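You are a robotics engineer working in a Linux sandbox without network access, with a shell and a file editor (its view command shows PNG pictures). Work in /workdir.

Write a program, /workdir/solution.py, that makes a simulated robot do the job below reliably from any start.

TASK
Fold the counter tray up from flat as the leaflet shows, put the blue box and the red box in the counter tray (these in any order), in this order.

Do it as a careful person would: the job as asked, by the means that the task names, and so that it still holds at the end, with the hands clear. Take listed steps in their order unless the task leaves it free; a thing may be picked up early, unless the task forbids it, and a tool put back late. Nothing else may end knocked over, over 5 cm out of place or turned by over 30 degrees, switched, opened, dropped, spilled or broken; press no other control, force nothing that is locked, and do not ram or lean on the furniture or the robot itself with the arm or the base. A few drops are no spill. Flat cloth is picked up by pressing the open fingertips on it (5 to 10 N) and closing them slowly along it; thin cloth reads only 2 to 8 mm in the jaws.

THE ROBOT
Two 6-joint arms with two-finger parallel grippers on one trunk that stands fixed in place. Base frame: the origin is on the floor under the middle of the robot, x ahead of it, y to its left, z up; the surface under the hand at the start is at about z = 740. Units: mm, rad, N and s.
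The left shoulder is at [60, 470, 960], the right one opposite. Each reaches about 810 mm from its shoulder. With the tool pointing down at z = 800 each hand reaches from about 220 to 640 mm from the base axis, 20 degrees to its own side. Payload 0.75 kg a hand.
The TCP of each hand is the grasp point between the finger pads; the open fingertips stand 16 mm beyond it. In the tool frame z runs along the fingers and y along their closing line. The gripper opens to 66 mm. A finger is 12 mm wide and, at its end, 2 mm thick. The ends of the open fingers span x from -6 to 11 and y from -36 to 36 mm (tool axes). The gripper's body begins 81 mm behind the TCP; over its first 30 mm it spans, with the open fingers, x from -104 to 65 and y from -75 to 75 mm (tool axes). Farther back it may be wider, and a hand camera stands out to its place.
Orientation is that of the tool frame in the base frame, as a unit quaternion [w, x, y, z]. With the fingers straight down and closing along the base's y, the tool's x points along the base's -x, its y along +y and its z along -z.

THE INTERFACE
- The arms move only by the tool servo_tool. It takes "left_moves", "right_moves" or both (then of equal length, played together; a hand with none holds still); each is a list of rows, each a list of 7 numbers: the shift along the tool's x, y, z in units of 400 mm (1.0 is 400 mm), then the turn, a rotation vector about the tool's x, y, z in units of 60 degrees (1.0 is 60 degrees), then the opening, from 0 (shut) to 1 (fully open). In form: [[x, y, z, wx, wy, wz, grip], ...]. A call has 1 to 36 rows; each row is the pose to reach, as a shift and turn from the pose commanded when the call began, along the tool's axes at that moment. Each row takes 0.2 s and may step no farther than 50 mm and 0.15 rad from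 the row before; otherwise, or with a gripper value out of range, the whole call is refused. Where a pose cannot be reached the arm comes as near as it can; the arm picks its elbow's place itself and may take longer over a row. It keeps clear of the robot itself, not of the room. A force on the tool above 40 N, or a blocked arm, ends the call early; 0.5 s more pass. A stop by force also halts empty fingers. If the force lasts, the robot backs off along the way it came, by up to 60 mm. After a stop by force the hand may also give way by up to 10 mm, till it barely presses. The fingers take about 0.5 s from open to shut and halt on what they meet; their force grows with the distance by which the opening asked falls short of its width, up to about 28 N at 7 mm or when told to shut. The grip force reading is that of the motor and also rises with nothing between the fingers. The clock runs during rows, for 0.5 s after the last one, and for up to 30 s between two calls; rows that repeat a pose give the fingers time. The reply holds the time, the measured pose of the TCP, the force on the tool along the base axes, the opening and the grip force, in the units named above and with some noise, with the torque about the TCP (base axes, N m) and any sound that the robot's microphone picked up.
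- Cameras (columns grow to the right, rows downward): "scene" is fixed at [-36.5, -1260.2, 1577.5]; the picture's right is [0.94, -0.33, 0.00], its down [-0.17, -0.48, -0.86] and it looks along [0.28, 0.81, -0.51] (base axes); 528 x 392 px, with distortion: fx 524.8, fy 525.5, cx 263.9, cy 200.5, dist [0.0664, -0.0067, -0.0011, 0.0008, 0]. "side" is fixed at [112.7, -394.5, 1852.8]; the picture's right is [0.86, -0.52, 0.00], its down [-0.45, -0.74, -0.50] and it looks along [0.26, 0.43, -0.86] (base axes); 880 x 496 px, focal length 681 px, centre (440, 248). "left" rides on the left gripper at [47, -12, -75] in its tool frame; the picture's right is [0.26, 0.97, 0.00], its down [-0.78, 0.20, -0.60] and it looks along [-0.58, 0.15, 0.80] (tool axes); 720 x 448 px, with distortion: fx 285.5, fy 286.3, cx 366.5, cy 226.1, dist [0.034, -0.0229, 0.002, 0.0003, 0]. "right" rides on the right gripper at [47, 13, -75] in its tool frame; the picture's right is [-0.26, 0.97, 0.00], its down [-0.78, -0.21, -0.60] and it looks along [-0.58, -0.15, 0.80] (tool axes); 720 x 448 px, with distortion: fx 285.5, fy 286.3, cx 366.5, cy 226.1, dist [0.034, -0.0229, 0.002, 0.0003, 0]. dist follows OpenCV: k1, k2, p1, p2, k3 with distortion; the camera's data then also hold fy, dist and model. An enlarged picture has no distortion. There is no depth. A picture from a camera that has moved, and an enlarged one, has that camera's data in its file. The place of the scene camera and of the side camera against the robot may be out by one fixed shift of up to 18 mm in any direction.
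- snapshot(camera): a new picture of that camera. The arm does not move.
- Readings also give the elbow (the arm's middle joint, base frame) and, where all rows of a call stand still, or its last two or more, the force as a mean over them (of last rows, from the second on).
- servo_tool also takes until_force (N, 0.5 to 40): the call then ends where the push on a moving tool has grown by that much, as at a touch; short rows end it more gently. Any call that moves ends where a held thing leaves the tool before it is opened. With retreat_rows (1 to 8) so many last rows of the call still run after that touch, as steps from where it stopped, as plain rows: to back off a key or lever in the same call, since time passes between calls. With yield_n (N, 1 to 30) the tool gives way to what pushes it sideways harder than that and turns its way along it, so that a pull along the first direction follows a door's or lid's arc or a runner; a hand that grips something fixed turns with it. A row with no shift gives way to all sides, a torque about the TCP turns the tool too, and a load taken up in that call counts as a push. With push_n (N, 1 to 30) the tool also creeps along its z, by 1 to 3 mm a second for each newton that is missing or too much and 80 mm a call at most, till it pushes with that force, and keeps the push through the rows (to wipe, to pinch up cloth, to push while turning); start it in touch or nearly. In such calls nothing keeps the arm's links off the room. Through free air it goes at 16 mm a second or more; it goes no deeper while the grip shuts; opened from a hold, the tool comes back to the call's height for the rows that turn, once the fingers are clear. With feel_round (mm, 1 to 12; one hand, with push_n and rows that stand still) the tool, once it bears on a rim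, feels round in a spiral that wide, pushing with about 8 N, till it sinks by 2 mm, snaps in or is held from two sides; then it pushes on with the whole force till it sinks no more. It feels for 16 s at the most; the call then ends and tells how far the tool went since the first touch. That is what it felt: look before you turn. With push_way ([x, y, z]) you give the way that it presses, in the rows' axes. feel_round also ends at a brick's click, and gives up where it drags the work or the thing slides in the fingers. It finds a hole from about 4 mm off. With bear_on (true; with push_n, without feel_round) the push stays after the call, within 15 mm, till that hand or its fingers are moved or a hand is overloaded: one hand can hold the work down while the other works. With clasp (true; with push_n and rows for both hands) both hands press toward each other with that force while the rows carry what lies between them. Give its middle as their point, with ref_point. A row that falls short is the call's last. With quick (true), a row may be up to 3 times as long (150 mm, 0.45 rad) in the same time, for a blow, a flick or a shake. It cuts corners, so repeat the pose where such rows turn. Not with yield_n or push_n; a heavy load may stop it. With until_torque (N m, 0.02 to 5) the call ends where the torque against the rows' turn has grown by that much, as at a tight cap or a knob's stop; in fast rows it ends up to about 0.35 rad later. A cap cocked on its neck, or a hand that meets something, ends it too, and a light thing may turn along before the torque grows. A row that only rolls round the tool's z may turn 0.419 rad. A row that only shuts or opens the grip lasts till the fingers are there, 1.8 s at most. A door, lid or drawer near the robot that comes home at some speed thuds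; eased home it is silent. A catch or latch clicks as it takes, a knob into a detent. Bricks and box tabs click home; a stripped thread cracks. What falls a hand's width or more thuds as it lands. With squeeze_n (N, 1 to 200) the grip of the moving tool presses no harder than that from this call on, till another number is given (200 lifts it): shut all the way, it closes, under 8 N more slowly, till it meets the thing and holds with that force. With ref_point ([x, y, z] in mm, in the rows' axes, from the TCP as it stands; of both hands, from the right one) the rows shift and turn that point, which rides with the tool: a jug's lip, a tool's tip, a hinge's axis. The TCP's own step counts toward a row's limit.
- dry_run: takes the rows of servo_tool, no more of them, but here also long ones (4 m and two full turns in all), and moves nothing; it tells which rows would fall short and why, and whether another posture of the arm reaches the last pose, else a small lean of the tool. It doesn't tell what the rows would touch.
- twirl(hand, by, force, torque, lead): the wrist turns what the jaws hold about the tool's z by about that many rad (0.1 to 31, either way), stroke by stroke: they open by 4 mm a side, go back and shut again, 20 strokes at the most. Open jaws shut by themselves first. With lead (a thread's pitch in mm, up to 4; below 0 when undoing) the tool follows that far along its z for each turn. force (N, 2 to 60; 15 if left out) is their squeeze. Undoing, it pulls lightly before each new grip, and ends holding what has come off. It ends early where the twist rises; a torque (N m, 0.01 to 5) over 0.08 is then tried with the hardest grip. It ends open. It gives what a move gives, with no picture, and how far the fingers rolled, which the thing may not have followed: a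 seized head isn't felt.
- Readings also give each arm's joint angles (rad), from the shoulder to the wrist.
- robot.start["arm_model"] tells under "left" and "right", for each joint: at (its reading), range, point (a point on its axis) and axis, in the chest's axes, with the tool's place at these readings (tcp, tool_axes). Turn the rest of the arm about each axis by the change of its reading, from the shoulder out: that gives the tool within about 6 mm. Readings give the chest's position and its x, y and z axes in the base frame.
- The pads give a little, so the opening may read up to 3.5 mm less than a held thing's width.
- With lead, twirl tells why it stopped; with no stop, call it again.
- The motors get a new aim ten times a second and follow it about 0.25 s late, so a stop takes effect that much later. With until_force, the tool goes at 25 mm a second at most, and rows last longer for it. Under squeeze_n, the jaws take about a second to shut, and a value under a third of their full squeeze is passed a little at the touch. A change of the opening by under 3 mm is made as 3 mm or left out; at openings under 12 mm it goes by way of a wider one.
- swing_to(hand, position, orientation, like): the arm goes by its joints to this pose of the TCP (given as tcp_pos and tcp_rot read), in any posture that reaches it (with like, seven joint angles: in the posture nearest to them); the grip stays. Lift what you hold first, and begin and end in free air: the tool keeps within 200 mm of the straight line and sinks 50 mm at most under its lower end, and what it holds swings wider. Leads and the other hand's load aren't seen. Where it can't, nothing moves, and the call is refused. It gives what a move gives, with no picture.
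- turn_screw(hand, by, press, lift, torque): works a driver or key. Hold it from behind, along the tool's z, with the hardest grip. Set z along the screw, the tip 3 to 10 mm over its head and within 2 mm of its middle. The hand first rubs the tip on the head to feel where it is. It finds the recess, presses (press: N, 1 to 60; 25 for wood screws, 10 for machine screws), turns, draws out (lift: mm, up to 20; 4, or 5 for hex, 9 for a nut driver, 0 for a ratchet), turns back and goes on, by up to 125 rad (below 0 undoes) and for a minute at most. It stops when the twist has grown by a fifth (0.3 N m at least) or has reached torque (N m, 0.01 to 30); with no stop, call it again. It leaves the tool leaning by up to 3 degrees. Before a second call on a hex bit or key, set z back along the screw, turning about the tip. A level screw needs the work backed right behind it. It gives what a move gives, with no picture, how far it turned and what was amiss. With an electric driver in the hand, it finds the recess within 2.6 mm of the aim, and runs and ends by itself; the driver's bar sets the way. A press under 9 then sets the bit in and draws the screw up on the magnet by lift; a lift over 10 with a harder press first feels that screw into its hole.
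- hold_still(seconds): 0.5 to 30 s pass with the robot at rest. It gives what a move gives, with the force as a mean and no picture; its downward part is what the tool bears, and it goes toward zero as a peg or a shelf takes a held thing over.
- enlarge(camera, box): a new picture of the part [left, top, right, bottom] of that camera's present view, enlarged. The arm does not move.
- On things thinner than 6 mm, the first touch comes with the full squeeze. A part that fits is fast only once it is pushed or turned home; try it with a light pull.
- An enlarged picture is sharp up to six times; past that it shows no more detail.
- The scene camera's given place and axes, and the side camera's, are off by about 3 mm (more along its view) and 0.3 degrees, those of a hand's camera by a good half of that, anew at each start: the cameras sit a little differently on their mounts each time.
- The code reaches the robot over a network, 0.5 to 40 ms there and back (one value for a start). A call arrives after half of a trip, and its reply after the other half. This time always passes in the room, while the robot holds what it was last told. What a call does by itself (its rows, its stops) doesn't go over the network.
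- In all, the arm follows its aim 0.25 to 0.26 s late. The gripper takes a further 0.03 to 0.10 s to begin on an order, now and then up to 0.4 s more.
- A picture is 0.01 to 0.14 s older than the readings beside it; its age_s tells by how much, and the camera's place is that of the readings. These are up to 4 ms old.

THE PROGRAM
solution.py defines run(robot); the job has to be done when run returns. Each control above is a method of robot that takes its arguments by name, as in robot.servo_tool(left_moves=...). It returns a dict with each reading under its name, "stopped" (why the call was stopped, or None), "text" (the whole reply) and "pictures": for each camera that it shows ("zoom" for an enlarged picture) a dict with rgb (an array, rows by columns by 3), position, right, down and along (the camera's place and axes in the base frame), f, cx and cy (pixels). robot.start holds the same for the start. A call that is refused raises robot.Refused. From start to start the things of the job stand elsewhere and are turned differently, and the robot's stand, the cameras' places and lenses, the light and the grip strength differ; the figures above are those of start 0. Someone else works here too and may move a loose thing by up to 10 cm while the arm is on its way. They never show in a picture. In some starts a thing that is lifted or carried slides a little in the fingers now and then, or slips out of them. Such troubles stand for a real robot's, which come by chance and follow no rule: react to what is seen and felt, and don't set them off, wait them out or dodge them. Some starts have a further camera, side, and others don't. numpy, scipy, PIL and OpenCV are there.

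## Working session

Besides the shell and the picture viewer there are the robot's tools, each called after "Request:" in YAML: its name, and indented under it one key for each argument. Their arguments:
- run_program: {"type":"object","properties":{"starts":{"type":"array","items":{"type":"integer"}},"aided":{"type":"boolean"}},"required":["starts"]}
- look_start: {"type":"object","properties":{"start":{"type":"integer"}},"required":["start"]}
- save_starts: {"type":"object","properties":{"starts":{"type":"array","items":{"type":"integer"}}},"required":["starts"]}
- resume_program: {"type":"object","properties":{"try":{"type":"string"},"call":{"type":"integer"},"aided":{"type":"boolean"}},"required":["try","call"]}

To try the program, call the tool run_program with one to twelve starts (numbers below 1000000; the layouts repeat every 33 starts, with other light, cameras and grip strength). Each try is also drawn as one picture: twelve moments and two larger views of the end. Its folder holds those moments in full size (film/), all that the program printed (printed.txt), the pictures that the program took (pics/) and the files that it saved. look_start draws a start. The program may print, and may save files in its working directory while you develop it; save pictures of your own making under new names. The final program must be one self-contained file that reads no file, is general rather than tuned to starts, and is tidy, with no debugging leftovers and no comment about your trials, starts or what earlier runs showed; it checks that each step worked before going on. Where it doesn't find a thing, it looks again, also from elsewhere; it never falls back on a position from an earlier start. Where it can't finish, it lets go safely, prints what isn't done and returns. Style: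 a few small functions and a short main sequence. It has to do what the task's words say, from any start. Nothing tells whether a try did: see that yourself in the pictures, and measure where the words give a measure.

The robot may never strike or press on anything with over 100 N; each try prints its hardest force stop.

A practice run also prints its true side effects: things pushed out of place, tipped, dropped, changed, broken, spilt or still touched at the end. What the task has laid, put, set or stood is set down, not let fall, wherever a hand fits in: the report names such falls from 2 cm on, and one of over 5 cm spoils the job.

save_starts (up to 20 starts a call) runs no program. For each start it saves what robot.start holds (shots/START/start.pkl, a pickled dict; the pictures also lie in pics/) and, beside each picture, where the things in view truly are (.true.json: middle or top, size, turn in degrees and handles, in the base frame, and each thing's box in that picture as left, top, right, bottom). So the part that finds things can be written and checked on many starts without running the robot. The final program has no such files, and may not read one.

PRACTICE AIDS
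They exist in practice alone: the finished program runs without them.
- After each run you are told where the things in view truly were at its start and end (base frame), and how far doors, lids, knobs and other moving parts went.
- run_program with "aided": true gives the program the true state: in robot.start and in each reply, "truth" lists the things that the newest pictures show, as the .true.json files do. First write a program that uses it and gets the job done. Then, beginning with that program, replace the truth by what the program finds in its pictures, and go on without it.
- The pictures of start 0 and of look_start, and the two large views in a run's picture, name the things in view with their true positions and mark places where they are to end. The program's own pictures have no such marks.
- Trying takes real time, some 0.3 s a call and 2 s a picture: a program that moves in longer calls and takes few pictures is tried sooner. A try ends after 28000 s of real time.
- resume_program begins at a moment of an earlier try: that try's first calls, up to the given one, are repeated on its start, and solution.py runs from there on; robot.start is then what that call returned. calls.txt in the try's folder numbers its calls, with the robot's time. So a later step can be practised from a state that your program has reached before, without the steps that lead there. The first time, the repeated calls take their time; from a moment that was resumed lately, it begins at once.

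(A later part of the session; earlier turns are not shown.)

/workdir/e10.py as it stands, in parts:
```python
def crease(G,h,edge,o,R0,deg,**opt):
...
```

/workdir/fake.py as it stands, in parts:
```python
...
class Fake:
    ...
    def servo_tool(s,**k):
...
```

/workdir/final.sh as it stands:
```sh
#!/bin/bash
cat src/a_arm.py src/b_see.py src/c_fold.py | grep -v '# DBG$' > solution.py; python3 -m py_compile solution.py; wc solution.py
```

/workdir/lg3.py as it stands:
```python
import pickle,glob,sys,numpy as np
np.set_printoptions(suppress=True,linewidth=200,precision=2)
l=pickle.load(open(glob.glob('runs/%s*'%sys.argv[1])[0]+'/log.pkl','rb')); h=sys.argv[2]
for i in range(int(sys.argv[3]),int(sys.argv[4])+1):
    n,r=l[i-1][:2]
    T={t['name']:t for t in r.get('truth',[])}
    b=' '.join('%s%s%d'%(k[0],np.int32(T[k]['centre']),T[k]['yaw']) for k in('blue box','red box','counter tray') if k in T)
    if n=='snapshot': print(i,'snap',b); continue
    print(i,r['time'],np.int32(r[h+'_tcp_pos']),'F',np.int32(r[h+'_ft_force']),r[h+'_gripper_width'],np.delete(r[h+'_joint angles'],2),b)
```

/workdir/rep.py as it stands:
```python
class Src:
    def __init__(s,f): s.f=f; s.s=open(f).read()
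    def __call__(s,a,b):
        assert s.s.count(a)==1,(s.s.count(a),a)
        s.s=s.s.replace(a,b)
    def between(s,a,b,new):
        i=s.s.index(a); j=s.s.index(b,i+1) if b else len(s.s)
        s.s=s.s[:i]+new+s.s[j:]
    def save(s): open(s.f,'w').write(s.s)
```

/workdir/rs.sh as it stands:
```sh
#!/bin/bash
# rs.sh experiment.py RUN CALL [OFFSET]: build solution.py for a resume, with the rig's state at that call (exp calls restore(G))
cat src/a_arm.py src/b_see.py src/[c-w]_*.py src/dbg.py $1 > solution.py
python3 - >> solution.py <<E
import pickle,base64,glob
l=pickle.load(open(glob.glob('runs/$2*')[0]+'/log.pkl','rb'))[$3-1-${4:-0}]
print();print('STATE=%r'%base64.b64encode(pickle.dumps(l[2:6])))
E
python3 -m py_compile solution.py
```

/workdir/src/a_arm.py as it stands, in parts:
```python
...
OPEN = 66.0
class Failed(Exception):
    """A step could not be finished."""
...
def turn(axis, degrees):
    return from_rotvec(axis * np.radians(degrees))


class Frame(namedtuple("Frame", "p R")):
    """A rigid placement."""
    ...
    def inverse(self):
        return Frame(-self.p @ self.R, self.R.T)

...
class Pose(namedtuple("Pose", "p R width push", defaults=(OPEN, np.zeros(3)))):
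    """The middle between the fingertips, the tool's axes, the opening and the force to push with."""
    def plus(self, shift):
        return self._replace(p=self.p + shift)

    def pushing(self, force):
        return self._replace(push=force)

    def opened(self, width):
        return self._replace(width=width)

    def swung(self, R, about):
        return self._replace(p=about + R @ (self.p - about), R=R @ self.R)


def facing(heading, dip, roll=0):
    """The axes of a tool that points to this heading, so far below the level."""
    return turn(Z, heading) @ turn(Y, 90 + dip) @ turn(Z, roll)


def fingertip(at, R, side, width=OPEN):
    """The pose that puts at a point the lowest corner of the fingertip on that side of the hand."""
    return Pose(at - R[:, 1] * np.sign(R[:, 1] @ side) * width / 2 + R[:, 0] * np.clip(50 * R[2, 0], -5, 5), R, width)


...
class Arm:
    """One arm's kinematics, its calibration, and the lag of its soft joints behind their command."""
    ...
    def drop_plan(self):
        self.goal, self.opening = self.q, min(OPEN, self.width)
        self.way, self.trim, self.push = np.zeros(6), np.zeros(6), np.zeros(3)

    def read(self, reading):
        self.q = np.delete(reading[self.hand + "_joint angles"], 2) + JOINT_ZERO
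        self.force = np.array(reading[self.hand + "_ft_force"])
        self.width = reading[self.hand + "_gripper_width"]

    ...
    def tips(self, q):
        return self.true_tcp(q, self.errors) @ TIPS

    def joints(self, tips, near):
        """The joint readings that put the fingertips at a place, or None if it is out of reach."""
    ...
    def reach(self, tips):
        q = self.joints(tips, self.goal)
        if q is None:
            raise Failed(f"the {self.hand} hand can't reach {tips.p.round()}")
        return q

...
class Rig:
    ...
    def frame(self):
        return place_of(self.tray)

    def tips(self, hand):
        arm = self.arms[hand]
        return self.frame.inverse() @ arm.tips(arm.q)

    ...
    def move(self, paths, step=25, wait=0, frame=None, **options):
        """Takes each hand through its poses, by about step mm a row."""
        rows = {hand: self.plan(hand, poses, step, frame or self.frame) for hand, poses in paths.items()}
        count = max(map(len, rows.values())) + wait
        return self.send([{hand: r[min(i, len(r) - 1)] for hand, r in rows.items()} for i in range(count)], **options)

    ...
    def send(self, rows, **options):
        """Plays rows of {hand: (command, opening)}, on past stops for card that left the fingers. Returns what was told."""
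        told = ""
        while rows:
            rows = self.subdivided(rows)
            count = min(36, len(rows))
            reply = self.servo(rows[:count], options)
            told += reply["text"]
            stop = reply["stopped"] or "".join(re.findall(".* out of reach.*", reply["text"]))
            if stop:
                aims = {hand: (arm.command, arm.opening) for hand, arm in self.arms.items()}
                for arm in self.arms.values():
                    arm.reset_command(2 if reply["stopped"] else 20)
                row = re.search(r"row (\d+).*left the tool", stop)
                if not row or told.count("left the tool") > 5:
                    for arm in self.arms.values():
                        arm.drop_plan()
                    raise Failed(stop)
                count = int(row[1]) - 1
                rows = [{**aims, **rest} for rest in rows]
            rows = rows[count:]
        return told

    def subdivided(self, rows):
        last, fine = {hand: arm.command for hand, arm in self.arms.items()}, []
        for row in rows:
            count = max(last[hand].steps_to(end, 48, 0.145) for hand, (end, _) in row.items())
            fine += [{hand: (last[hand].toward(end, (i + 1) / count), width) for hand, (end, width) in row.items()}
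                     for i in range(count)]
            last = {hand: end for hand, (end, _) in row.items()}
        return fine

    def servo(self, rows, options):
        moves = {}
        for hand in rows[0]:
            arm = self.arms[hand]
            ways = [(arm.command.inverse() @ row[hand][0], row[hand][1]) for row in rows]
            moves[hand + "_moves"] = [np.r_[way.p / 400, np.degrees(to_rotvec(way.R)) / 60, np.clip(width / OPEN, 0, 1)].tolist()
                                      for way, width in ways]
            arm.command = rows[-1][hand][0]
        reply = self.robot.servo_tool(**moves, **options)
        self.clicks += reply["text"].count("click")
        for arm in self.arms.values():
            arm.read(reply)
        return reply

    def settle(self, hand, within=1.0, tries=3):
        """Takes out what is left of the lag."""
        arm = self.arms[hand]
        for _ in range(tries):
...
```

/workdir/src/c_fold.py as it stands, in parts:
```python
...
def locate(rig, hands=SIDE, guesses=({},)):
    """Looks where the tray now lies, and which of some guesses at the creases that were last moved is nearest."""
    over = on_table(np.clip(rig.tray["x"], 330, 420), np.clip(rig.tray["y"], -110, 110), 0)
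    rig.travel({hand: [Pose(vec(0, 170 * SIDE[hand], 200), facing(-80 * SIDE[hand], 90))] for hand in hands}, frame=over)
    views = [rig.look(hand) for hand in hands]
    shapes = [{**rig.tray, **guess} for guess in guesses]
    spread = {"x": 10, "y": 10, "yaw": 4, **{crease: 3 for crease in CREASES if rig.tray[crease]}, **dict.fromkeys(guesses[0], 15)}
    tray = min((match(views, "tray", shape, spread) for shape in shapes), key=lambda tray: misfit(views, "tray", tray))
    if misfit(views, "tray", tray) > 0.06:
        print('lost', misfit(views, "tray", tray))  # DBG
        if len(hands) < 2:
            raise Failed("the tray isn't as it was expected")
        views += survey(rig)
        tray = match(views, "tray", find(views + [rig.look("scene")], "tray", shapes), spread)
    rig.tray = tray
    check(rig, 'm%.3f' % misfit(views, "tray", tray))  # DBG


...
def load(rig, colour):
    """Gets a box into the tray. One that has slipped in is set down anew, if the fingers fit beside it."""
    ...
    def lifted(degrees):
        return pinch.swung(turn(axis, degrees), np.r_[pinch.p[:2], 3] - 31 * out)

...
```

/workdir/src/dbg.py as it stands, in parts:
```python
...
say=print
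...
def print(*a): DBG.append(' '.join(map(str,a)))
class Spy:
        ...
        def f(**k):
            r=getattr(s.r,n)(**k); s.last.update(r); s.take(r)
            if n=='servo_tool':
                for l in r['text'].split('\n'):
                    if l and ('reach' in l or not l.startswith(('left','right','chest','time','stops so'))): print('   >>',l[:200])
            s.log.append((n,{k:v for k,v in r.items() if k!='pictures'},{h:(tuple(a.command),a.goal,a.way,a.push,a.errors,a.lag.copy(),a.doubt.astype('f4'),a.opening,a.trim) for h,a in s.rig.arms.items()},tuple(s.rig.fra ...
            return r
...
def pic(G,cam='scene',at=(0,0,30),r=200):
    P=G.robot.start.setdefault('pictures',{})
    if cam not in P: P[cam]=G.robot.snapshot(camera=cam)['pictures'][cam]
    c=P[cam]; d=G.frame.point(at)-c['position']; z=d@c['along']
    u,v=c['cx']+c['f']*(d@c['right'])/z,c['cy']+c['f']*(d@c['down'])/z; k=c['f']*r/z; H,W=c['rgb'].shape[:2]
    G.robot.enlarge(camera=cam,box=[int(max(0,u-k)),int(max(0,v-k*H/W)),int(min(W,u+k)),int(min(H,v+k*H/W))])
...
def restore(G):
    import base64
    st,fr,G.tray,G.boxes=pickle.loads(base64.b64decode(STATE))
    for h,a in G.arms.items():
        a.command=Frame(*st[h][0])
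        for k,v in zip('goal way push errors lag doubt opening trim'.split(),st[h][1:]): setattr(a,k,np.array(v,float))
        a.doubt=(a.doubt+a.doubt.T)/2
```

```bash
cd /workdir; grep -n -B10 -A12 '!!' runs/060_start30/dbg.txt | cut -c1-150; python3 lg3.py 060_start30 left 84 90 | cut -c1-90; cat > lg10.py <<'E'
import pickle,glob,sys,numpy as np
for run in sys.argv[1:]:
  for d in sorted(glob.glob('runs/%s*'%run)):
    l=pickle.load(open(d+'/log.pkl','rb')); F=[]
    for i,e in enumerate(l,1):
        r=e[1]
        if 'left_tcp_pos' not in r: continue
        for h in('left','right'): F.append((int(np.linalg.norm(r[h+'_ft_force'])),h[0],i,int(e[4]['wall',1]),round(r[h+'_joint angles'][3]-.196,2)))
    print(d[5:],*sorted(F)[::-1][:4])
E
python3 lg10.py 053 054 055 060
```

```text
35-#54 m0.005  0.8 -0.4 0.1
36-cal lrlrlrlrlrlr [0.6 0.4 0.3 0.3 0.4 0.4 0.4 0.6 0.5 0.4 0.6 0.6]
37-#72 calibrated  2.9 -0.8 0.3
38-== fold up the long walls
39-#75 m0.005  2.9 -0.7 0.4
40-crease l -120,72,9 / -60,71,3 w60.3 err 2,1,0 F -8,6,20 N9 F0 L[0,0|0,0,0] R[0,0|0,0,0] @-3,1,2 -3 t0
41-crease l -109,72,35 / -63,72,3 w56.0 err 1,1,-2 F -12,7,20 N37 F0 L[0,0|0,0,0] R[0,0|0,0,0] @-2,2,2 -3 t0
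42-crease l -117,72,19 / -64,71,4 w54.8 err 1,1,0 F 5,-7,7 N19 F0 L[0,0|0,0,0] R[0,0|0,0,0] @-2,2,2 -3 t0
43-#85 m0.004  2.7 -1.2 0.0 wa-+4
44-   >> stopped in row 4 (left hand): the force on the tool passed its limit at 40 N (the readings are from after the stop); the commanded pose is no
45:!! #88 fold_long_walls stopped in row 4 (left hand): the force on the tool passed its limit at 40 N (th | N16 F0 L[0,0|0,0,0] R[0,0|0,0,0] @-4,1,2 
46-#91 m0.004  2.7 -0.8 0.7 wa-+3
47-crease l 57,70,2 / 119,70,8 w62.9 err -3,0,-1 F 13,-11,10 N16 F9 L[0,0|0,0,0] R[0,0|0,0,0] @-4,1,1 -1 t0
48-crease l 60,70,3 / 95,70,27 w42.6 err -8,0,-6 F 2,-3,9 N16 F6 L[0,0|0,0,0] R[0,0|0,0,0] @-6,1,2 -1 t0
49-#100 m0.004  2.4 -0.8 0.2 wa-+4
50-crease l 57,71,2 / 120,71,8 w62.9 err -2,0,-1 F 13,-9,10 N16 F15 L[0,0|0,0,0] R[0,0|0,0,0] @-3,1,1 -1 t0
51-crease l 59,71,3 / 104,71,35 w54.5 err -4,1,-2 F 6,-6,10 N15 F40 L[0,0|0,0,0] R[0,0|0,0,0] @-7,1,2 0 t0
52-crease l 62,71,3 / 114,71,18 w53.9 err -2,1,-1 F -6,9,19 N15 F22 L[0,0|0,0,0] R[0,0|0,0,0] @-7,1,2 0 t0
53-#110 m0.004  2.7 -0.6 -0.0 wa-+4
54-over l -30,56,24 / 35,56,35 w66.1 err -4,1,-2 F -8,6,20 N140 F15 L[-8,0|0,0,0] R[-8,0|0,0,0] @2,4,1 -3 t0
55-#120 m0.004  2.4 -0.7 0.2
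56-over l -32,59,39 / 33,58,29 w66.1 err 7,3,3 F 9,-3,10 N87 F139 L[-13,-6|0,0,0] R[-13,-6|0,0,0] @-5,3,1 -2 t0
57-#130 m0.004  2.9 -1.2 -0.3
84 snap b[419 458 761]178 r[ 549 -278  761]-159 c[401  12 741]-93
85 snap b[419 458 761]178 r[ 549 -278  761]-159 c[401  12 741]-93
86 111.1 [496  70 825] F [-15  14   0] 65.8 [ 0.74  1.07  0.59 -0.01  1.48 -0.9 ] b[419 45
87 112.2 [494  70 762] F [ 2 -2  2] 65.8 [ 0.75  1.14  0.65 -0.01  1.34 -0.91] b[419 458 7
88 113.4 [494  71 755] F [-11  11   1] 65.8 [ 0.74  1.16  0.65 -0.01  1.33 -0.91] b[419 45
89 115.7 [402 179 960] F [ 7 -8  0] 65.8 [ 0.74  0.32  1.47 -0.07  1.32 -0.68] b[419 458 7
90 snap b[419 458 761]178 r[ 549 -278  761]-159 c[396  13 742]-92
053_start10 (30, 'r', 239, 91, 0.98) (29, 'l', 186, 91, 1.14) (28, 'r', 129, 19, 1.56) (26, 'r', 131, 19, 1.55)
053_start11 (30, 'r', 265, 92, 1.01) (30, 'l', 139, 23, 1.37) (28, 'r', 148, 24, 1.57) (28, 'l', 213, 93, 1.14)
053_start7 (31, 'l', 160, 91, 1.19) (30, 'r', 212, 91, 0.96) (29, 'r', 102, 22, 1.54) (28, 'r', 104, 22, 1.53)
053_start9 (30, 'l', 126, 20, 1.36) (28, 'r', 136, 19, 1.62) (28, 'l', 204, 92, 1.18) (26, 'r', 137, 19, 1.62)
054_start12 (29, 'r', 238, 91, 1.02) (27, 'r', 117, 14, 1.41) (26, 'r', 127, 15, 1.59) (26, 'l', 185, 92, 1.18)
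054_start13 (29, 'r', 120, 24, 1.6) (29, 'l', 176, 92, 1.22) (27, 'r', 122, 24, 1.6) (27, 'r', 119, 24, 1.61)
054_start14 (33, 'l', 59, 0, 0.53) (32, 'l', 148, 92, 1.15) (29, 'r', 79, 22, 1.39) (28, 'r', 92, 24, 1.59)
054_start16 (30, 'r', 92, 20, 1.39) (28, 'r', 213, 92, 0.97) (28, 'r', 104, 18, 1.58) (26, 'r', 105, 18, 1.58)
054_start19 (28, 'r', 244, 91, 1.0) (28, 'r', 117, 21, 1.58) (27, 'l', 95, 9, 0.62) (26, 'r', 118, 21, 1.58)
054_start20 (29, 'r', 221, 91, 1.06) (27, 'l', 169, 91, 1.15) (26, 'r', 112, 23, 1.62) (26, 'l', 68, 0, 1.15)
055_start21 (28, 'l', 173, 90, 1.17) (28, 'l', 130, 84, 1.18) (28, 'l', 90, 0, 0.61) (26, 'r', 228, 90, 0.99)
055_start23 (27, 'r', 258, 91, 1.04) (25, 'l', 203, 91, 1.21) (25, 'l', 106, 7, 0.7) (25, 'l', 78, 0, 1.65)
055_start24 (30, 'r', 235, 91, 1.09) (28, 'l', 180, 92, 1.18) (27, 'r', 107, 19, 1.47) (26, 'r', 117, 19, 1.64)
055_start25 (29, 'l', 165, 91, 1.18) (27, 'r', 220, 91, 1.06) (26, 'r', 106, 20, 1.62) (26, 'l', 84, 10, 0.56)
055_start26 (33, 'l', 220, 92, 1.16) (30, 'r', 275, 91, 1.09) (28, 'r', 160, 18, 1.64) (25, 'r', 161, 18, 1.64)
055_start27 (36, 'l', 173, 92, 1.22) (33, 'r', 226, 92, 1.01) (29, 'l', 70, 0, 0.64) (28, 'r', 109, 16, 1.59)
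060_start28 (28, 'l', 186, 91, 1.23) (26, 'r', 240, 92, 1.08) (26, 'r', 129, 18, 1.63) (26, 'r', 126, 18, 1.64)
060_start29 (28, 'r', 243, 91, 1.02) (27, 'l', 188, 93, 1.14) (26, 'r', 119, 25, 1.6) (24, 'l', 89, 9, 0.57)
060_start30 (29, 'r', 236, 91, 1.01) (28, 'l', 181, 92, 1.2) (27, 'r', 124, 15, 1.57) (25, 'r', 113, 14, 1.37)
060_start31 (31, 'r', 199, 91, 1.05) (29, 'l', 145, 92, 1.18) (27, 'r', 84, 18, 1.62) (27, 'r', 82, 18, 1.63)
060_start32 (31, 'l', 172, 92, 1.2) (28, 'l', 94, 18, 1.38) (27, 'r', 227, 90, 1.07) (26, 'l', 83, 9, 0.63)
```

```bash
cd /workdir && cat > lg11.py <<'E'
import pickle,glob,sys,numpy as np
for run in sys.argv[1:]:
  for d in sorted(glob.glob('runs/%s*'%run)):
    l=pickle.load(open(d+'/log.pkl','rb')); o=d[5:]
    for h in('left','right'):
        F=[(round(e[1][h+'_joint angles'][3]-.196,2),i,int(np.linalg.norm(e[1][h+'_ft_force'])),int(e[4]['x']),int(e[4]['y']),int(e[1][h+'_tcp_pos'][2])) for i,e in enumerate(l,1) if 'left_tcp_pos' in e[1] and e[4]['wall',-1]>0]
        F.sort(); o+=' %s %s'%(h[0],F[0])
        if h=='right': o+=' %s'%([f for f in F if abs(f[1]-F[0][1])>25][0],)
    print(o,len(l))
E
python3 lg11.py 054 055 060
```

```text
054_start12 l (0.36, 87, 18, 402, 11, 829) r (0.6, 287, 5, 395, 13, 913) (0.86, 218, 17, 393, 16, 766) 291
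054_start13 l (0.55, 79, 17, 394, 11, 830) r (0.62, 278, 5, 386, 16, 912) (0.87, 209, 16, 386, 20, 764) 282
054_start14 l (0.46, 57, 12, 398, 7, 831) r (0.59, 256, 9, 402, 7, 914) (0.87, 181, 14, 397, 11, 766) 260
054_start16 l (0.63, 71, 15, 387, 12, 829) r (0.57, 266, 5, 388, 16, 914) (0.84, 194, 14, 389, 17, 769) 270
054_start19 l (0.41, 78, 18, 403, 11, 828) r (0.54, 297, 5, 396, 16, 908) (0.84, 220, 15, 393, 18, 767) 301
054_start20 l (0.55, 80, 16, 387, 7, 827) r (0.67, 271, 5, 385, 8, 909) (0.93, 202, 7, 382, 8, 766) 275
055_start21 l (0.55, 88, 19, 389, 10, 822) r (0.49, 282, 5, 397, 18, 911) (0.82, 206, 16, 394, 19, 768) 286
055_start23 l (0.57, 86, 18, 382, 12, 826) r (0.61, 309, 4, 386, 9, 910) (0.88, 236, 14, 383, 12, 767) 313
055_start24 l (0.56, 86, 18, 384, 8, 829) r (0.66, 283, 4, 386, 9, 913) (0.92, 213, 14, 384, 12, 767) 287
055_start25 l (0.46, 73, 20, 395, 10, 828) r (0.6, 269, 5, 394, 13, 913) (0.91, 198, 15, 391, 15, 764) 273
055_start26 l (0.51, 137, 19, 385, 8, 829) r (0.68, 329, 5, 381, 11, 912) (0.95, 253, 15, 381, 10, 766) 333
055_start27 l (0.6, 68, 18, 389, 14, 826) r (0.52, 279, 5, 388, 23, 912) (0.84, 206, 6, 389, 21, 768) 283
060_start28 l (0.54, 89, 17, 386, 8, 830) r (0.87, 291, 4, 378, 14, 912) (0.92, 219, 14, 378, 17, 767) 305
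060_start29 l (0.46, 78, 21, 402, 9, 829) r (0.83, 301, 5, 397, 10, 918) (0.85, 221, 16, 398, 10, 765) 315
060_start30 l (0.39, 86, 21, 403, 10, 825) r (0.81, 289, 4, 391, 14, 917) (0.83, 214, 13, 390, 17, 768) 303
060_start31 l (0.53, 51, 19, 388, 9, 829) r (0.82, 255, 6, 391, 14, 912) (0.86, 178, 19, 389, 16, 768) 269
060_start32 l (0.54, 72, 14, 388, 10, 827) r (0.84, 278, 4, 387, 15, 915) (0.9, 205, 17, 383, 16, 765) 292
```

```bash
cd /workdir && python3 lg6.py 049 05[0-5] 060 2>&1 | cut -c1-160 | tail -40; python3 - <<'E'
from rep import Src
r=Src('src/a_arm.py')
r('''            arm.command = rows[-1][hand][0]
        reply = self.robot.servo_tool(**moves, **options)
        self.clicks += reply["text"].count("click")
        for arm in self.arms.values():
            arm.read(reply)
''','''        try:
            reply = self.robot.servo_tool(**moves, **options)
        except self.robot.Refused as refusal:
            raise Failed(str(refusal)) from refusal
        self.clicks += reply["text"].count("click")
        for hand, arm in self.arms.items():
            arm.command = rows[-1][hand][0] if hand in rows[-1] else arm.command
            arm.read(reply)
''')
r('''                    for arm in self.arms.values():
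                        arm.drop_plan()
                    raise Failed(stop)
''','''                    self.give_up(stop)
''')
r('raise Failed(str(refusal)) from refusal','self.give_up(refusal)')
r('''    def subdivided(self, rows):''','''    def give_up(self, why):
        for arm in self.arms.values():
            arm.drop_plan()
        raise Failed(why)

    def subdivided(self, rows):''')
r.save()
r=Src('src/c_fold.py')
r('''    if len(hands) < 2:
        touch, way =''','''    if not hands:
        raise Failed("the blank is out of reach")
    if len(hands) < 2:
        touch, way =''')
r.save()
E
./final.sh; python3 -m pyflakes solution.py; awk 'length>135' solution.py | wc -l; python3 - <<'E'
import re,ast
s=open('/workdir/solution.py').read(); t=ast.parse(s)
names=[n.name for n in ast.walk(t) if isinstance(n,(ast.FunctionDef,ast.ClassDef))]+[x.id for n in t.body if isinstance(n,ast.Assign) for a in n.targets for x in ast.walk(a) if isinstance(x,ast.Name)]
print([n for n in names if len(re.findall(r'\b'+n+r'\b',s))<2]); print('\n\n\n\n' in s, [l for l in s.split('\n') if '#' in l and '----' not in l], [l for l in s.split('\n') if 'print' in l])
E
```

```text
049_start15  #160 counter tray [-1  0 13] turn 0; #162 counter tray [ -1  -1 -13] turn -1; #212 counter tray [ 0  0 27] turn 0; #214 counter tray [  0   0 -28] 
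050_start0  #13 blue box [-22  42   0] turn 0; #15 blue box [-16  31   0] turn -1; #181 counter tray [-10  11  40] turn 0; #182 counter tray [24  0 57] turn 0;
050_start17  #136 counter tray [ 0 -1 13] turn 0; #138 counter tray [ -1   0 -13] turn -1; #187 counter tray [ 0  1 26] turn 0; #189 counter tray [  0   0 -27] 
050_start22  #156 counter tray [ 1 -1 13] turn 0; #158 counter tray [ -2   0 -14] turn 0; #208 counter tray [-1  1 25] turn -1; #210 counter tray [  0  -1 -25] 
050_start3  #168 counter tray [-9 10 39] turn 0; #169 counter tray [25  3 52] turn 0; #170 counter tray [ 77 102  14] turn 22; #173 counter tray [ -19    3 -105
051_start0  #145 counter tray [ 1 -1 14] turn 0; #147 counter tray [ -2   0 -14] turn 0; #196 counter tray [ 0  2 27] turn 0; #198 counter tray [ -1   1 -26] tu
051_start1  #132 counter tray [ 1 -1 13] turn 0; #134 counter tray [  0   2 -13] turn -1; #192 counter tray [-1  0 25] turn 1; #194 counter tray [ -2   0 -26] t
051_start18  #158 counter tray [ 1  0 14] turn 0; #160 counter tray [ -3  -4 -15] turn 0; #215 counter tray [ 0  1 30] turn 1; #217 counter tray [  0  -1 -31] t
051_start3  #168 counter tray [ 0 -1 13] turn 0; #170 counter tray [ -1  -1 -13] turn -1; #220 counter tray [-1  1 25] turn 1; #222 counter tray [  1  -1 -26] t
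052_start2  #118 counter tray [-13  -7   0] turn -1; #145 counter tray [-1  0 12] turn 0; #147 counter tray [  1   0 -13] turn 0; #198 counter tray [ 1  0 26] t
052_start4  #156 counter tray [ 1 -2 13] turn 0; #158 counter tray [ -2   0 -13] turn -1; #208 counter tray [ 1  2 26] turn 0; #210 counter tray [  1  -1 -27] t
052_start5  #29 red box [51 27  0] turn -1; #157 counter tray [ 1  1 13] turn 0; #159 counter tray [ -2   0 -14] turn 0; #210 counter tray [ 0  1 27] turn 0; #2
052_start6  #145 counter tray [ 0 -1 14] turn 0; #147 counter tray [ -2  -3 -14] turn -1; #197 counter tray [-1  0 26] turn 0; #199 counter tray [  0   0 -27] t
052_start8  #138 counter tray [ 3  1 17] turn 0; #140 counter tray [ -6  -4 -17] turn -1; #189 counter tray [ 1  2 25] turn 0; #191 counter tray [ -1   1 -26] t
053_start10  #162 counter tray [-1 -1 15] turn 0; #164 counter tray [ -1  -1 -15] turn -1; #214 counter tray [ 0  2 24] turn 1; #216 counter tray [  0   1 -25] 
053_start11  #99 counter tray [-7 10 43] turn -8; #100 counter tray [-46  55 -44] turn -4; #163 counter tray [  7 -13  -1] turn 0; #190 counter tray [-1 -1 14] 
053_start7  #136 counter tray [ 0  3 16] turn 0; #138 counter tray [ -2  -2 -16] turn 0; #188 counter tray [-1  3 26] turn 1; #190 counter tray [  1   0 -27] tu
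053_start9  #169 counter tray [ 4  1 14] turn 0; #171 counter tray [ -3   0 -14] turn 0; #232 counter tray [ 2  2 26] turn 0; #234 counter tray [ -1  -1 -25] tu
054_start12  #161 counter tray [-1 -1 14] turn 0; #163 counter tray [ -2   1 -14] turn 0; #213 counter tray [-1 -1 28] turn 0; #215 counter tray [ -1   0 -28] t
054_start13  #153 counter tray [ 0  1 13] turn 0; #155 counter tray [  0  -1 -13] turn 0; #204 counter tray [ 0  1 25] turn 0; #206 counter tray [ -2  -1 -24] t
054_start14  #123 counter tray [ 1 -1 14] turn 0; #125 counter tray [ -2   1 -14] turn 0; #176 counter tray [ 1  0 25] turn 0; #178 counter tray [  0   0 -24] t
054_start16  #136 counter tray [ 2 -1 14] turn 0; #138 counter tray [ -1   0 -15] turn 0; #189 counter tray [-1  1 28] turn 0; #191 counter tray [ -1   1 -27] t
054_start19  #83 counter tray [ 6 -2 66] turn 0; #84 counter tray [-43  40 -66] turn 7; #149 counter tray [ 1 -1 14] turn 0; #151 counter tray [ -3  -1 -14] tur
054_start20  #197 counter tray [ 1  0 30] turn 0; #199 counter tray [ -1   2 -30] turn 0;
055_start21  #201 counter tray [ 0  1 26] turn 0; #203 counter tray [  0   0 -26] turn 0;
055_start23  #176 counter tray [ 2  1 13] turn 0; #178 counter tray [ -2   1 -13] turn 0; #231 counter tray [ 0 -1 25] turn 0; #233 counter tray [  0  -1 -25] t
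055_start24  #151 counter tray [ 2 -1 13] turn 0; #153 counter tray [ -1  -1 -14] turn 0; #208 counter tray [-2  2 27] turn 0; #210 counter tray [  0   0 -27] t
055_start25  #138 counter tray [ 0  0 14] turn 0; #140 counter tray [ -2  -1 -14] turn 0; #193 counter tray [ 2  1 25] turn 0; #195 counter tray [ -1  -1 -26] t
055_start26  #37 red box [ 52  -1 -19] turn 5; #53 red box [ 62 -31   0] turn 1; #55 red box [ 23 -12   0] turn -1; #193 counter tray [ 1 -3 13] turn 0; #195 co
055_start27  #142 counter tray [ 2  1 13] turn -1; #144 counter tray [ -2  -1 -13] turn 0; #201 counter tray [ 3  1 27] turn -1; #203 counter tray [ -1   2 -25]
060_start28  #94 counter tray [-3  7 45] turn -6; #95 counter tray [-42  54 -46] turn -2; #160 counter tray [ 1 -1 13] turn 0; #162 counter tray [ -2   1 -13] t
060_start29  #161 counter tray [ 4 -2 14] turn 0; #163 counter tray [ -1   1 -14] turn 0; #216 counter tray [ 0  0 31] turn 0; #218 counter tray [  0   1 -30] t
060_start30  #159 counter tray [ -1   1 -12] turn 0; #209 counter tray [-1  1 27] turn 0; #211 counter tray [ -1   0 -27] turn 0;
060_start31  #116 counter tray [ 2 -1 13] turn 1; #118 counter tray [ -2   0 -14] turn -1; #173 counter tray [-1  1 27] turn 0; #175 counter tray [  1   0 -26] 
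060_start32  #138 counter tray [ 1 -1 14] turn 0; #140 counter tray [ -2   1 -15] turn -1; #200 counter tray [-1  0 26] turn 0; #202 counter tray [  1   1 -27] 
 1113  6646 51484 solution.py
2
['run', '__matmul__']
False ["# A quarter of the blank's outer edge, clockwise."] ['            print(trouble)', '    print("Not done: " + ", ".join(to_do) if to_do else "The tray is folded and both boxes are in it.")']
python3.13: No module named pyflakes
```

```bash
cd /workdir && for r in 053_start11:99 054_start19:83 060_start28:94; do d=${r%:*}; n=${r#*:}; echo $d; grep -E 'crease|^#|lost' runs/$d/dbg.txt | grep -B4 -A1 -m1 "^#$((n+3)) " | cut -c1-140; python3 lg3.py $d left $((n-3)) $((n+1)) | cut -c1-85; done; ls runs/060_start28/film runs/054_start19/film runs/053_start11/film | tr '\n' ' '; echo; grep -h 'crease.*w4' runs/05[3-5]*/dbg.txt runs/060*/dbg.txt | cut -c1-75
```

```text
053_start11
crease l -117,71,20 / -65,71,4 w54.5 err 0,0,1 F 3,-7,9 N19 F0 L[0,0|0,0,0] R[0,0|0,0,0] @3,-2,2 0 t0
#93 m0.004  -3.0 2.4 0.1 wa-+3
crease l 58,73,3 / 121,73,9 w63.1 err -1,1,0 F 13,-8,12 N15 F9 L[0,0|0,0,0] R[0,0|0,0,0] @2,-2,1 -1 t0
crease l 61,73,3 / 97,73,28 w43.9 err -6,2,-5 F 6,-6,10 N15 F12 L[0,0|0,0,0] R[0,0|0,0,0] @-1,-1,2 -1 t0
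#102 m0.003  -3.0 2.0 -0.0 wa-+2
#109 m0.005  -3.2 2.6 -0.1
96 126.6 [493  72 758] F [ 3  0 20] 65.4 [ 0.72  1.13  0.7   0.06  1.3  -0.88] b[368 
97 129.8 [489  72 763] F [12 -7 12] 63.1 [ 0.76  0.99  0.96 -0.04  1.07 -0.81] b[368 
98 134.1 [469  71 770] F [ 5 -6  9] 43.9 [ 0.92  0.79  1.48 -0.85  0.58 -0.04] b[368 
99 135.8 [472  69 833] F [ 0  1 -6] 45.0 [ 0.92  0.67  1.48 -0.74  0.66 -0.19] b[368 
100 137.7 [400 173 956] F [ 0  0 -5] 65.9 [ 0.72  0.34  1.45 -0.01  1.33 -0.68] b[368
054_start19
crease l -116,75,18 / -64,74,3 w54.3 err 2,1,-1 F 4,-7,7 N18 F0 L[0,0|0,0,0] R[0,0|0,0,0] @3,-5,2 -2 t0
#77 m0.004  -0.4 6.1 0.6 wa-+2
crease l 61,72,3 / 122,72,9 w61.2 err -1,1,0 F 16,-11,10 N15 F9 L[0,0|0,0,0] R[0,0|0,0,0] @2,-5,2 -3 t0
crease l 64,71,3 / 99,71,27 w42.7 err -6,1,-6 F 6,-7,10 N15 F8 L[0,0|0,0,0] R[0,0|0,0,0] @1,-5,2 -3 t0
#86 m0.005  -0.9 4.3 0.9
#92 m0.004  -0.2 5.5 0.9
80 112.5 [501  66 758] F [ 1  0 17] 66.0 [ 0.7   1.16  0.64  0.11  1.31 -0.92] b[518 
81 115.7 [496  68 763] F [ 15 -11  10] 61.2 [ 0.74  1.01  0.93  0.01  1.06 -0.86] b[5
82 120.0 [475  72 767] F [ 5 -7  9] 42.7 [ 0.89  0.8   1.47 -0.77  0.54 -0.09] b[518 
83 121.8 [481  70 831] F [ 0  1 -5] 43.8 [ 0.88  0.68  1.46 -0.68  0.61 -0.24] b[518 
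84 123.8 [403 171 958] F [-1  0 -5] 66.0 [ 0.7   0.33  1.46  0.04  1.31 -0.69] b[518 
060_start28
crease l -118,72,18 / -66,71,3 w54.1 err 0,0,-1 F 2,-7,8 N18 F0 L[0,0|0,0,0] R[0,0|0,0,0] @-4,-1,2 -2 t0
#88 m0.004  6.0 1.3 0.0 wa-+2
crease l 61,71,3 / 121,71,9 w60.8 err -1,1,0 F 14,-9,11 N14 F9 L[0,0|0,0,0] R[0,0|0,0,0] @-5,-1,2 -2 t0
crease l 63,70,4 / 100,70,29 w45.4 err -5,1,-4 F 6,-6,10 N14 F8 L[0,0|0,0,0] R[0,0|0,0,0] @-6,-2,2 -2 t0
#97 m0.004  5.7 0.5 0.5 wa-+2
#103 m0.003  6.6 1.2 0.2
91 115.1 [477  72 759] F [-2  4 17] 65.9 [ 0.73  1.09  0.79  0.1   1.29 -0.92] b[530 
92 118.2 [474  73 762] F [13 -9 11] 60.8 [ 0.76  0.97  1.01 -0.    1.07 -0.85] b[530 
93 122.6 [461  78 769] F [ 5 -6  9] 45.4 [ 0.92  0.78  1.5  -0.82  0.6  -0.04] b[530 
94 124.1 [463  76 831] F [ 0  1 -4] 43.1 [ 0.92  0.66  1.5  -0.72  0.69 -0.2 ] b[530 
95 126.1 [382 177 957] F [-1  0 -4] 65.9 [ 0.72  0.31  1.5   0.03  1.35 -0.7 ] b[530 
runs/053_start11/film: 00_0s.png 01_20s.png 02_42s.png 03_74s.png 04_101s.png 05_130s.png 06_165s.png 07_235s.png 08_340s.png 09_450s.png 10_562s.png 11_686s.png  runs/054_start19/film: 00_0s.png 01_20s.png 02_43s.png 03_71s.png 04_95s.png 05_128s.png 06_167s.png 07_261s.png 08_327s.png 09_427s.png 10_530s.png 11_640s.png  runs/060_start28/film: 00_0s.png 01_19s.png 02_42s.png 03_67s.png 04_93s.png 05_123s.png 06_169s.png 07_261s.png 08_328s.png 09_413s.png 10_518s.png 11_609s.png 
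crease l 61,73,3 / 99,73,29 w45.5 err -6,1,-5 F 6,-7,10 N15 F7 L[0,0|0,0,0]
crease l 61,73,3 / 97,73,28 w43.9 err -6,2,-5 F 6,-6,10 N15 F12 L[0,0|0,0,0
crease l -107,72,15 / -65,72,3 w43.8 err 5,3,-2 F 6,-7,6 N15 F0 L[0,0|0,0,0
crease l 59,71,3 / 96,71,29 w45.2 err -6,1,-5 F 5,-7,8 N15 F9 L[0,0|0,0,0] 
crease l 58,70,3 / 95,70,29 w45.1 err -9,0,-5 F 2,-3,12 N14 F2 L[0,0|0,0,0]
crease l 62,73,3 / 97,73,27 w42.5 err -7,1,-6 F 4,-4,10 N14 F7 L[0,0|0,0,0]
crease l 59,72,4 / 96,72,29 w45.1 err -7,1,-4 F 3,-4,10 N15 F6 L[0,0|0,0,0]
crease l 62,71,3 / 98,71,27 w43.2 err -6,1,-6 F 6,-5,8 N15 F8 L[0,0|0,0,0] 
crease l 64,69,3 / 101,69,29 w45.5 err -5,2,-5 F 7,-5,7 N15 F7 L[0,0|0,0,0]
crease l 61,69,2 / 96,69,26 w42.3 err -7,2,-6 F 4,-5,9 N15 F10 L[0,0|0,0,0]
crease l 61,70,2 / 105,70,14 w45.1 err -6,-1,-4 F -12,9,18 N16 F10 L[0,0|2,
crease l 62,70,3 / 99,71,28 w44.6 err -5,1,-5 F 6,-6,9 N15 F7 L[0,0|0,0,0] 
crease l 64,71,3 / 99,71,27 w42.7 err -6,1,-6 F 6,-7,10 N15 F8 L[0,0|0,0,0]
crease l 60,68,3 / 97,69,28 w44.7 err -6,1,-5 F 5,-3,8 N14 F10 L[0,0|0,0,0]
crease l -107,73,16 / -65,73,4 w43.7 err 4,2,-2 F 6,-7,6 N16 F0 L[0,0|0,0,0
crease l 65,69,3 / 107,69,15 w43.8 err -6,1,-2 F -9,10,18 N16 F13 L[0,0|2,0
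crease l 61,72,3 / 97,72,28 w43.2 err -8,1,-5 F 4,-6,9 N16 F5 L[0,0|0,0,0] 
crease l 60,71,3 / 97,71,28 w45.5 err -7,1,-5 F 4,-5,10 N16 F8 L[0,0|0,0,0]
crease l 61,69,5 / 109,69,19 w49.9 err -3,-1,0 F -5,8,18 N16 F33 L[0,0|0,0,
crease l 62,71,3 / 97,71,27 w43.0 err -7,0,-6 F 2,-4,9 N15 F7 L[0,0|0,0,0] 
crease l 60,72,2 / 97,72,27 w44.3 err -7,2,-6 F 4,-3,8 N15 F10 L[0,0|0,0,0]
crease l 60,71,3 / 96,71,28 w44.0 err -7,0,-6 F 2,-3,9 N14 F6 L[0,0|0,0,0] 
crease l 61,72,3 / 96,73,28 w43.2 err -8,0,-5 F 1,-4,13 N16 F0 L[0,0|0,0,0]
crease l 62,69,4 / 96,69,28 w42.0 err -6,0,-4 F 5,-7,10 N16 F6 L[0,0|0,0,0]
crease l 63,70,4 / 100,70,29 w45.4 err -5,1,-4 F 6,-6,10 N14 F8 L[0,0|0,0,0
crease l 62,71,3 / 97,71,28 w42.8 err -7,0,-5 F 7,-8,9 N14 F7 L[0,0|0,0,0] 
crease l 60,70,3 / 95,70,27 w42.6 err -8,0,-6 F 2,-3,9 N16 F6 L[0,0|0,0,0] 
crease l 62,72,3 / 97,72,27 w42.4 err -7,0,-5 F 5,-6,10 N14 F8 L[0,0|0,0,0]
crease l 63,71,4 / 99,72,29 w44.2 err -7,0,-4 F 9,-8,9 N16 F8 L[0,0|0,0,0] 
```

```bash
cd /workdir && python3 - <<'E'
from rep import Src
r=Src('src/c_fold.py')
r('''    """Bends a flat long wall up a little: one fingertip pins its crease, the other lifts its free edge."""''','''    """Bends a flat long wall up a little: one fingertip pins its crease, the other lifts its free edge.

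    If the edge slips off, that fingertip holds the wall down while the first one comes out of the crease.
    """''')
r('''    for angles, press, step, squeeze in ((np.r_[0, 0:4''','''    free = lifted(19).opened(OPEN)
    for angles, press, step, squeeze in ((np.r_[0, 0:4''')
r('''        if rig.arms[hand].width < 50:
            break
    free = lifted(angles[-1]).opened(OPEN if rig.arms[hand].width >= 50 else 44)
    rig.move({hand: [free] + [''','''        if rig.arms[hand].width < 50:
            free = pinch.swung(turn(axis, -12), pinch.p + 22 * out).pushing(-4 * Z)
            break
    rig.move({hand: [free] + [''')
r.save()
E
cat > mk22.sh <<'S'
#!/bin/bash
# mk22.sh RUN CALL(after slip)
python3 - > e22.py <<E
from off import *
l=pickle.load(open('runs/$1/log.pkl','rb')); e=l[$2-3]; a=Arm('left',e[1]); a.errors=e[2]['left'][4]
print('XY=',(Frame(*e[3]).inverse()@a.tips(a.q)).p[:2].tolist())
E
cat >> e22.py <<'E'
def exp(G):
    restore(G); rig=G; side=1
    hand, out, axis = "left", side * X, -side * Y
    astride = fingertip(125.3 * out + 70 * Y, turn(axis, -2.3) @ facing(-90, 82 + 5 * side), out)
    pinch = Pose(np.r_[XY, astride.p[2]], astride.R, 44, -17 * Z - 3 * out)
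    free = pinch.swung(turn(axis, -12), pinch.p + 22 * out).pushing(-4 * Z)
    say(XY,angles(G),[np.round(G.arms[hand].reach(G.frame@free.plus(z*Z))[2],2) for z in (0,10,60)])
    rig.move({hand: [free] + [free.pushing(0 * Z).plus(z * Z) for z in (0, 10, 60)]}, squeeze_n=200)
    say(angles(G))
E
./rs.sh e22.py $1 $2
S
chmod +x mk22.sh; ./mk22.sh 054_start19 82; head -1 e22.py; python3 - <<'E'
from off import *
l=pickle.load(open('runs/054_start19/log.pkl','rb')); e=l[81]; a=Arm('left',e[1]); a.errors=e[2]['left'][4]; F=Frame(*e[3])
out,axis=X,-Y
astride = fingertip(125.3 * out + 70 * Y, turn(axis, -2.3) @ facing(-90, 87), out)
for t,dip in((0,0),(-6,0),(-12,0),(-12,15),(-12,25)):
    free = astride.swung(turn(axis, t)@turn(X,-dip), astride.p + 22 * out)
    print(t,dip,[a.joints(F@free.plus(z*Z),a.q) for z in (0,60)])
E
```

```text
XY= [92.891485397488, 68.17990846225263]
0 0 [array([ 0.71,  1.35,  0.46,  0.11,  1.3 , -0.92]), array([ 0.71,  1.27,  0.41,  0.11,  1.42, -0.91])]
-6 0 [None, None]
-12 0 [None, None]
-12 15 [array([ 0.59,  1.4 ,  0.4 ,  0.45,  1.37, -1.07]), array([ 0.59,  1.31,  0.37,  0.44,  1.48, -1.02])]
-12 25 [array([ 0.54,  1.3 ,  0.65,  0.63,  1.19, -1.23]), array([ 0.54,  1.2 ,  0.65,  0.61,  1.28, -1.17])]
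```

```bash
cd /workdir && python3 - <<'E'
from rep import Src
r=Src('src/c_fold.py')
r('''the other lifts its free edge.

    If the edge slips off, that fingertip holds the wall down while the first one comes out of the crease.
    """''','''the other lifts its free edge."""''')
r('''    free = lifted(19).opened(OPEN)
''','')
r('''            free = pinch.swung(turn(axis, -12), pinch.p + 22 * out).pushing(-4 * Z)
            break
''','''            break
    free = lifted(min(19, angles[-1])).opened(OPEN)
''')
r.save()
r=Src('mk22.sh')
r('free = pinch.swung(turn(axis, -12), pinch.p + 22 * out).pushing(-4 * Z)','free = pinch.swung(turn(axis, 19), np.r_[pinch.p[:2], 3] - 31 * out).opened(OPEN); pic(G,"scene",(70,70,10),45)')
r('''    say(angles(G))
''','''    say(angles(G)); pic(G,"scene",(40,70,40),120)
''')
r.save()
E
./mk22.sh 054_start19 82
```

```text
(no output)
```

Request:
resume_program:
  try: "054_start19"
  call: 82
  aided: true

```text
start 19: the program ran to its end; ended at 123 s after 4 calls; force stops 0; side effects: none; picture: runs/061_start19/film.png
truly, at the start (base frame, mm): counter tray middle [516.0, 163.0, 741.0], turned -114.0 degrees; blue box middle [518.0, 437.0, 761.0], turned -79.0 degrees; counter tray inside top [520.0, 161.0, 743.0], turned -114.0 degrees; red box middle [401.0, -163.0, 761.0], turned 52.0 degrees; counter tray right inner wall middle [440.0, -5.0, 741.0], turned to 0.0 degrees (shut 90.0, open 0.0); counter tray right front ear middle [385.0, 95.0, 741.0], turned to 0.0 degrees (shut 90.0, open 0.0); counter tray right wall top middle [453.0, 24.0, 741.0], turned to 0.0 degrees (shut 90.0, open 0.0); counter tray left front ear middle [481.0, 306.0, 741.0], turned to 0.0 degrees (shut 90.0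, open 0.0); counter tray right outer wall middle [467.0, 54.0, 741.0], turned to 0.0 degrees (shut 90.0, open 0.0); counter tray front wall middle [431.0, 201.0, 741.0], turned to 0.0 degrees (shut 90.0, open 0.0); counter tray left outer wall middle [566.0, 272.0, 741.0], turned to 0.0 degrees (shut 90.0, open 0.0); counter tray left wall top middle [579.0, 302.0, 741.0], turned to 0.0 degrees (shut 90.0, open 0.0); counter tray left inner wall middle [592.0, 331.0, 741.0], turned to 0.0 degrees (shut 90.0, open 0.0); counter tray right back ear middle [552.0, 19.0, 741.0], turned to 0.0 degrees (shut 90.0, open 0.0); counter tray left back ear middle [648.0, 231.0, 741.0], turned to 0.0 degrees (shut 90.0, open 0.0); counter tray back wall middle [601.0, 124.0, 741.0], turned to 0.0 degrees (shut 90.0, open 0.0)
truly, at the end (base frame, mm): counter tray middle [399.0, 7.0, 741.0], turned -94.0 degrees; blue box middle [518.0, 437.0, 761.0], turned -79.0 degrees; counter tray inside top [403.0, 7.0, 743.0], turned -94.0 degrees; red box middle [547.0, -252.0, 761.0], turned 24.0 degrees; counter tray left back ear middle [498.0, 117.0, 746.0], turned to 1.2 degrees (shut 90.0, open 0.0); counter tray back wall middle [492.0, 1.0, 746.0], turned to 8.1 degrees (shut 90.0, open 0.0); counter tray left outer wall middle [407.0, 127.0, 742.0], turned to 0.6 degrees (shut 90.0, open 0.0); counter tray left wall top middle [409.0, 159.0, 742.0], turned to -0.0 degrees (shut 90.0, open 0.0); counter tray left inner wall middle [411.0, 191.0, 742.0], turned to -0.0 degrees (shut 90.0, open 0.0); counter tray right back ear middle [483.0, -114.0, 745.0], turned to -0.1 degrees (shut 90.0, open 0.0); counter tray left front ear middle [316.0, 129.0, 748.0], turned to -0.1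 degrees (shut 90.0, open 0.0); counter tray front wall middle [307.0, 13.0, 749.0], turned to 14.2 degrees (shut 90.0, open 0.0); counter tray right inner wall middle [388.0, -177.0, 742.0], turned to -0.1 degrees (shut 90.0, open 0.0); counter tray right wall top middle [390.0, -145.0, 742.0], turned to -0.1 degrees (shut 90.0, open 0.0); counter tray right outer wall middle [392.0, -112.0, 742.0], turned to 0.3 degrees (shut 90.0, open 0.0); counter tray right front ear middle [301.0, -103.0, 748.0], turned to -0.4 degrees (shut 90.0, open 0.0)
truly, parts that move: counter tray right inner wall turns from 90 (shut) to 0 (open) degrees: 0 at the start, -0.1 to 0 on the way, -0.1 at the end; counter tray right front ear turns from 90 (shut) to 0 (open) degrees: 0 at the start, -0.4 to 0 on the way, -0.4 at the end; counter tray right wall top turns from 90 (shut) to 0 (open) degrees: 0 at the start, -0.1 to 0.1 on the way, -0.1 at the end; counter tray left front ear turns from 90 (shut) to 0 (open) degrees: 0 at the start, -0.1 to 0 on the way, -0.1 at the end; counter tray right outer wall turns from 90 (shut) to 0 (open) degrees: 0 at the start, 0 to 0.3 on the way, 0.3 at the end; counter tray front wall turns from 90 (shut) to 0 (open) degrees: 0 at the start, 0 to 37.3 on the way, 14.2 at the end; counter tray left outer wall turns from 90 (shut) to 0 (open) degrees: 0 at the start, 0 to 0.6 on the way, 0.6 at the end; counter tray left wall top turns from 90 (shut) to 0 (open) degrees: 0 at the start, 0 to 0 on the way, -0 at the end
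[92.891485397488, 68.17990846225263] N15 F8 L[0,0|0,0,0] R[0,0|0,0,0] @1,-5,2 -3 t0 [np.float64(0.98), np.float64(0.97), np.float64(0.95)]
N14 F8 L[0,1|1,0,0] R[0,0|0,0,0] @-4,-4,1 -4 t0
```

```bash
cd /workdir && ./mk22.sh 060_start28 93; cp $(ls runs/061_start19/pics/*zoom.png | head -1) v/a.png
```

```text
(no output)
```

Request:
resume_program:
  try: "060_start28"
  call: 93
  aided: true

```text
start 28: the program ran to its end; ended at 125 s after 4 calls; force stops 0; side effects: none; picture: runs/062_start28/film.png
truly, at the start (base frame, mm): counter tray middle [339.0, 25.0, 741.0], turned 61.0 degrees; blue box middle [403.0, 298.0, 761.0], turned -6.0 degrees; counter tray inside top [335.0, 27.0, 743.0], turned 61.0 degrees; red box middle [488.0, -201.0, 761.0], turned 51.0 degrees; counter tray left front ear middle [363.0, -121.0, 741.0], turned to 0.0 degrees (shut 90.0, open 0.0); counter tray left wall top middle [266.0, -109.0, 741.0], turned to 0.0 degrees (shut 90.0, open 0.0); counter tray left outer wall middle [281.0, -80.0, 741.0], turned to 0.0 degrees (shut 90.0, open 0.0); counter tray left inner wall middle [250.0, -137.0, 741.0], turned to 0.0 degrees (shut 90.0, open 0.0); counter tray right back ear middle [314.0, 171.0, 741.0], turned to 0.0 degrees (shut 90.0, open 0.0); counter tray right outer wall middle [397.0, 130.0, 741.0], turned to 0.0 degrees (shut 90.0, open 0.0); counter tray right wall top middle [412.0, 158.0, 741.0], turned to 0.0 degrees (shut 90.0, open 0.0); counter tray back wall middle [257.0, 70.0, 741.0], turned to 0.0 degrees (shut 90.0, open 0.0); counter tray front wall middle [421.0, -20.0, 741.0], turned to 0.0 degrees (shut 90.0, open 0.0); counter tray right inner wall middle [428.0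, 186.0, 741.0], turned to 0.0 degrees (shut 90.0, open 0.0); counter tray left back ear middle [203.0, -33.0, 741.0], turned to 0.0 degrees (shut 90.0, open 0.0); counter tray right front ear middle [475.0, 82.0, 741.0], turned to 0.0 degrees (shut 90.0, open 0.0)
truly, at the end (base frame, mm): counter tray middle [376.0, 8.0, 741.0], turned 88.0 degrees; blue box middle [530.0, 298.0, 761.0], turned -20.0 degrees; counter tray inside top [372.0, 8.0, 743.0], turned 88.0 degrees; red box middle [528.0, -284.0, 761.0], turned 21.0 degrees; counter tray right front ear middle [472.0, 120.0, 746.0], turned to 0.7 degrees (shut 90.0, open 0.0); counter tray front wall middle [469.0, 4.0, 745.0], turned to 7.7 degrees (shut 90.0, open 0.0); counter tray right outer wall middle [381.0, 128.0, 742.0], turned to 0.6 degrees (shut 90.0, open 0.0); counter tray right wall top middle [382.0, 160.0, 742.0], turned to 0.0 degrees (shut 90.0, open 0.0); counter tray right inner wall middle [383.0, 192.0, 742.0], turned to 0.0 degrees (shut 90.0, open 0.0); counter tray left front ear middle [463.0, -112.0, 745.0], turned to -0.1 degrees (shut 90.0, open 0.0); counter tray right back ear middle [290.0, 127.0, 748.0], turned to 0.0 degrees (shut 90.0, open 0.0); counter tray back wall middle [284.0, 11.0, 749.0], turned to 14.0 degrees (shut 90.0, open 0.0); counter tray left wall top middle [370.0, -145.0, 742.0], turned to -0.1 degrees (shut 90.0, open 0.0); counter tray left inner wall middle [369.0, -176.0, 742.0], turned to -0.1 degrees (shut 90.0, open 0.0); counter tray left outer wall middle [372.0, -112.0, 742.0], turned to 0.1 degrees (shut 90.0, open 0.0); counter tray leaflet middle [702.0, 17.0, 873.0], turned -100.0 degrees
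truly, parts that move: counter tray left front ear turns from 90 (shut) to 0 (open) degrees: 0 at the start, -0.1 to 0 on the way, -0.1 at the end; counter tray left wall top turns from 90 (shut) to 0 (open) degrees: 0 at the start, -0.1 to 0.1 on the way, -0.1 at the end; counter tray left outer wall turns from 90 (shut) to 0 (open) degrees: 0 at the start, 0 to 0.1 on the way, 0.1 at the end; counter tray left inner wall turns from 90 (shut) to 0 (open) degrees: 0 at the start, -0.1 to 0 on the way, -0.1 at the end; counter tray right back ear turns from 90 (shut) to 0 (open) degrees: 0 at the start, 0 to 0 on the way, 0 at the end; counter tray right outer wall turns from 90 (shut) to 0 (open) degrees: 0 at the start, 0 to 0.6 on the way, 0.6 at the end; counter tray right wall top turns from 90 (shut) to 0 (open) degrees: 0 at the start, 0 to 0 on the way, 0 at the end; counter tray back wall turns from 90 (shut) to 0 (open) degrees: 0 at the start, 0 to 37.3 on the way, 14 at the end
[92.23685382043146, 67.14223926023911] N14 F8 L[0,0|0,0,0] R[0,0|0,0,0] @-6,-2,2 -2 t0 [np.float64(1.03), np.float64(1.03), np.float64(1.01)]
N14 F8 L[0,1|1,0,0] R[0,0|0,0,0] @-11,-1,1 -2 t0
```

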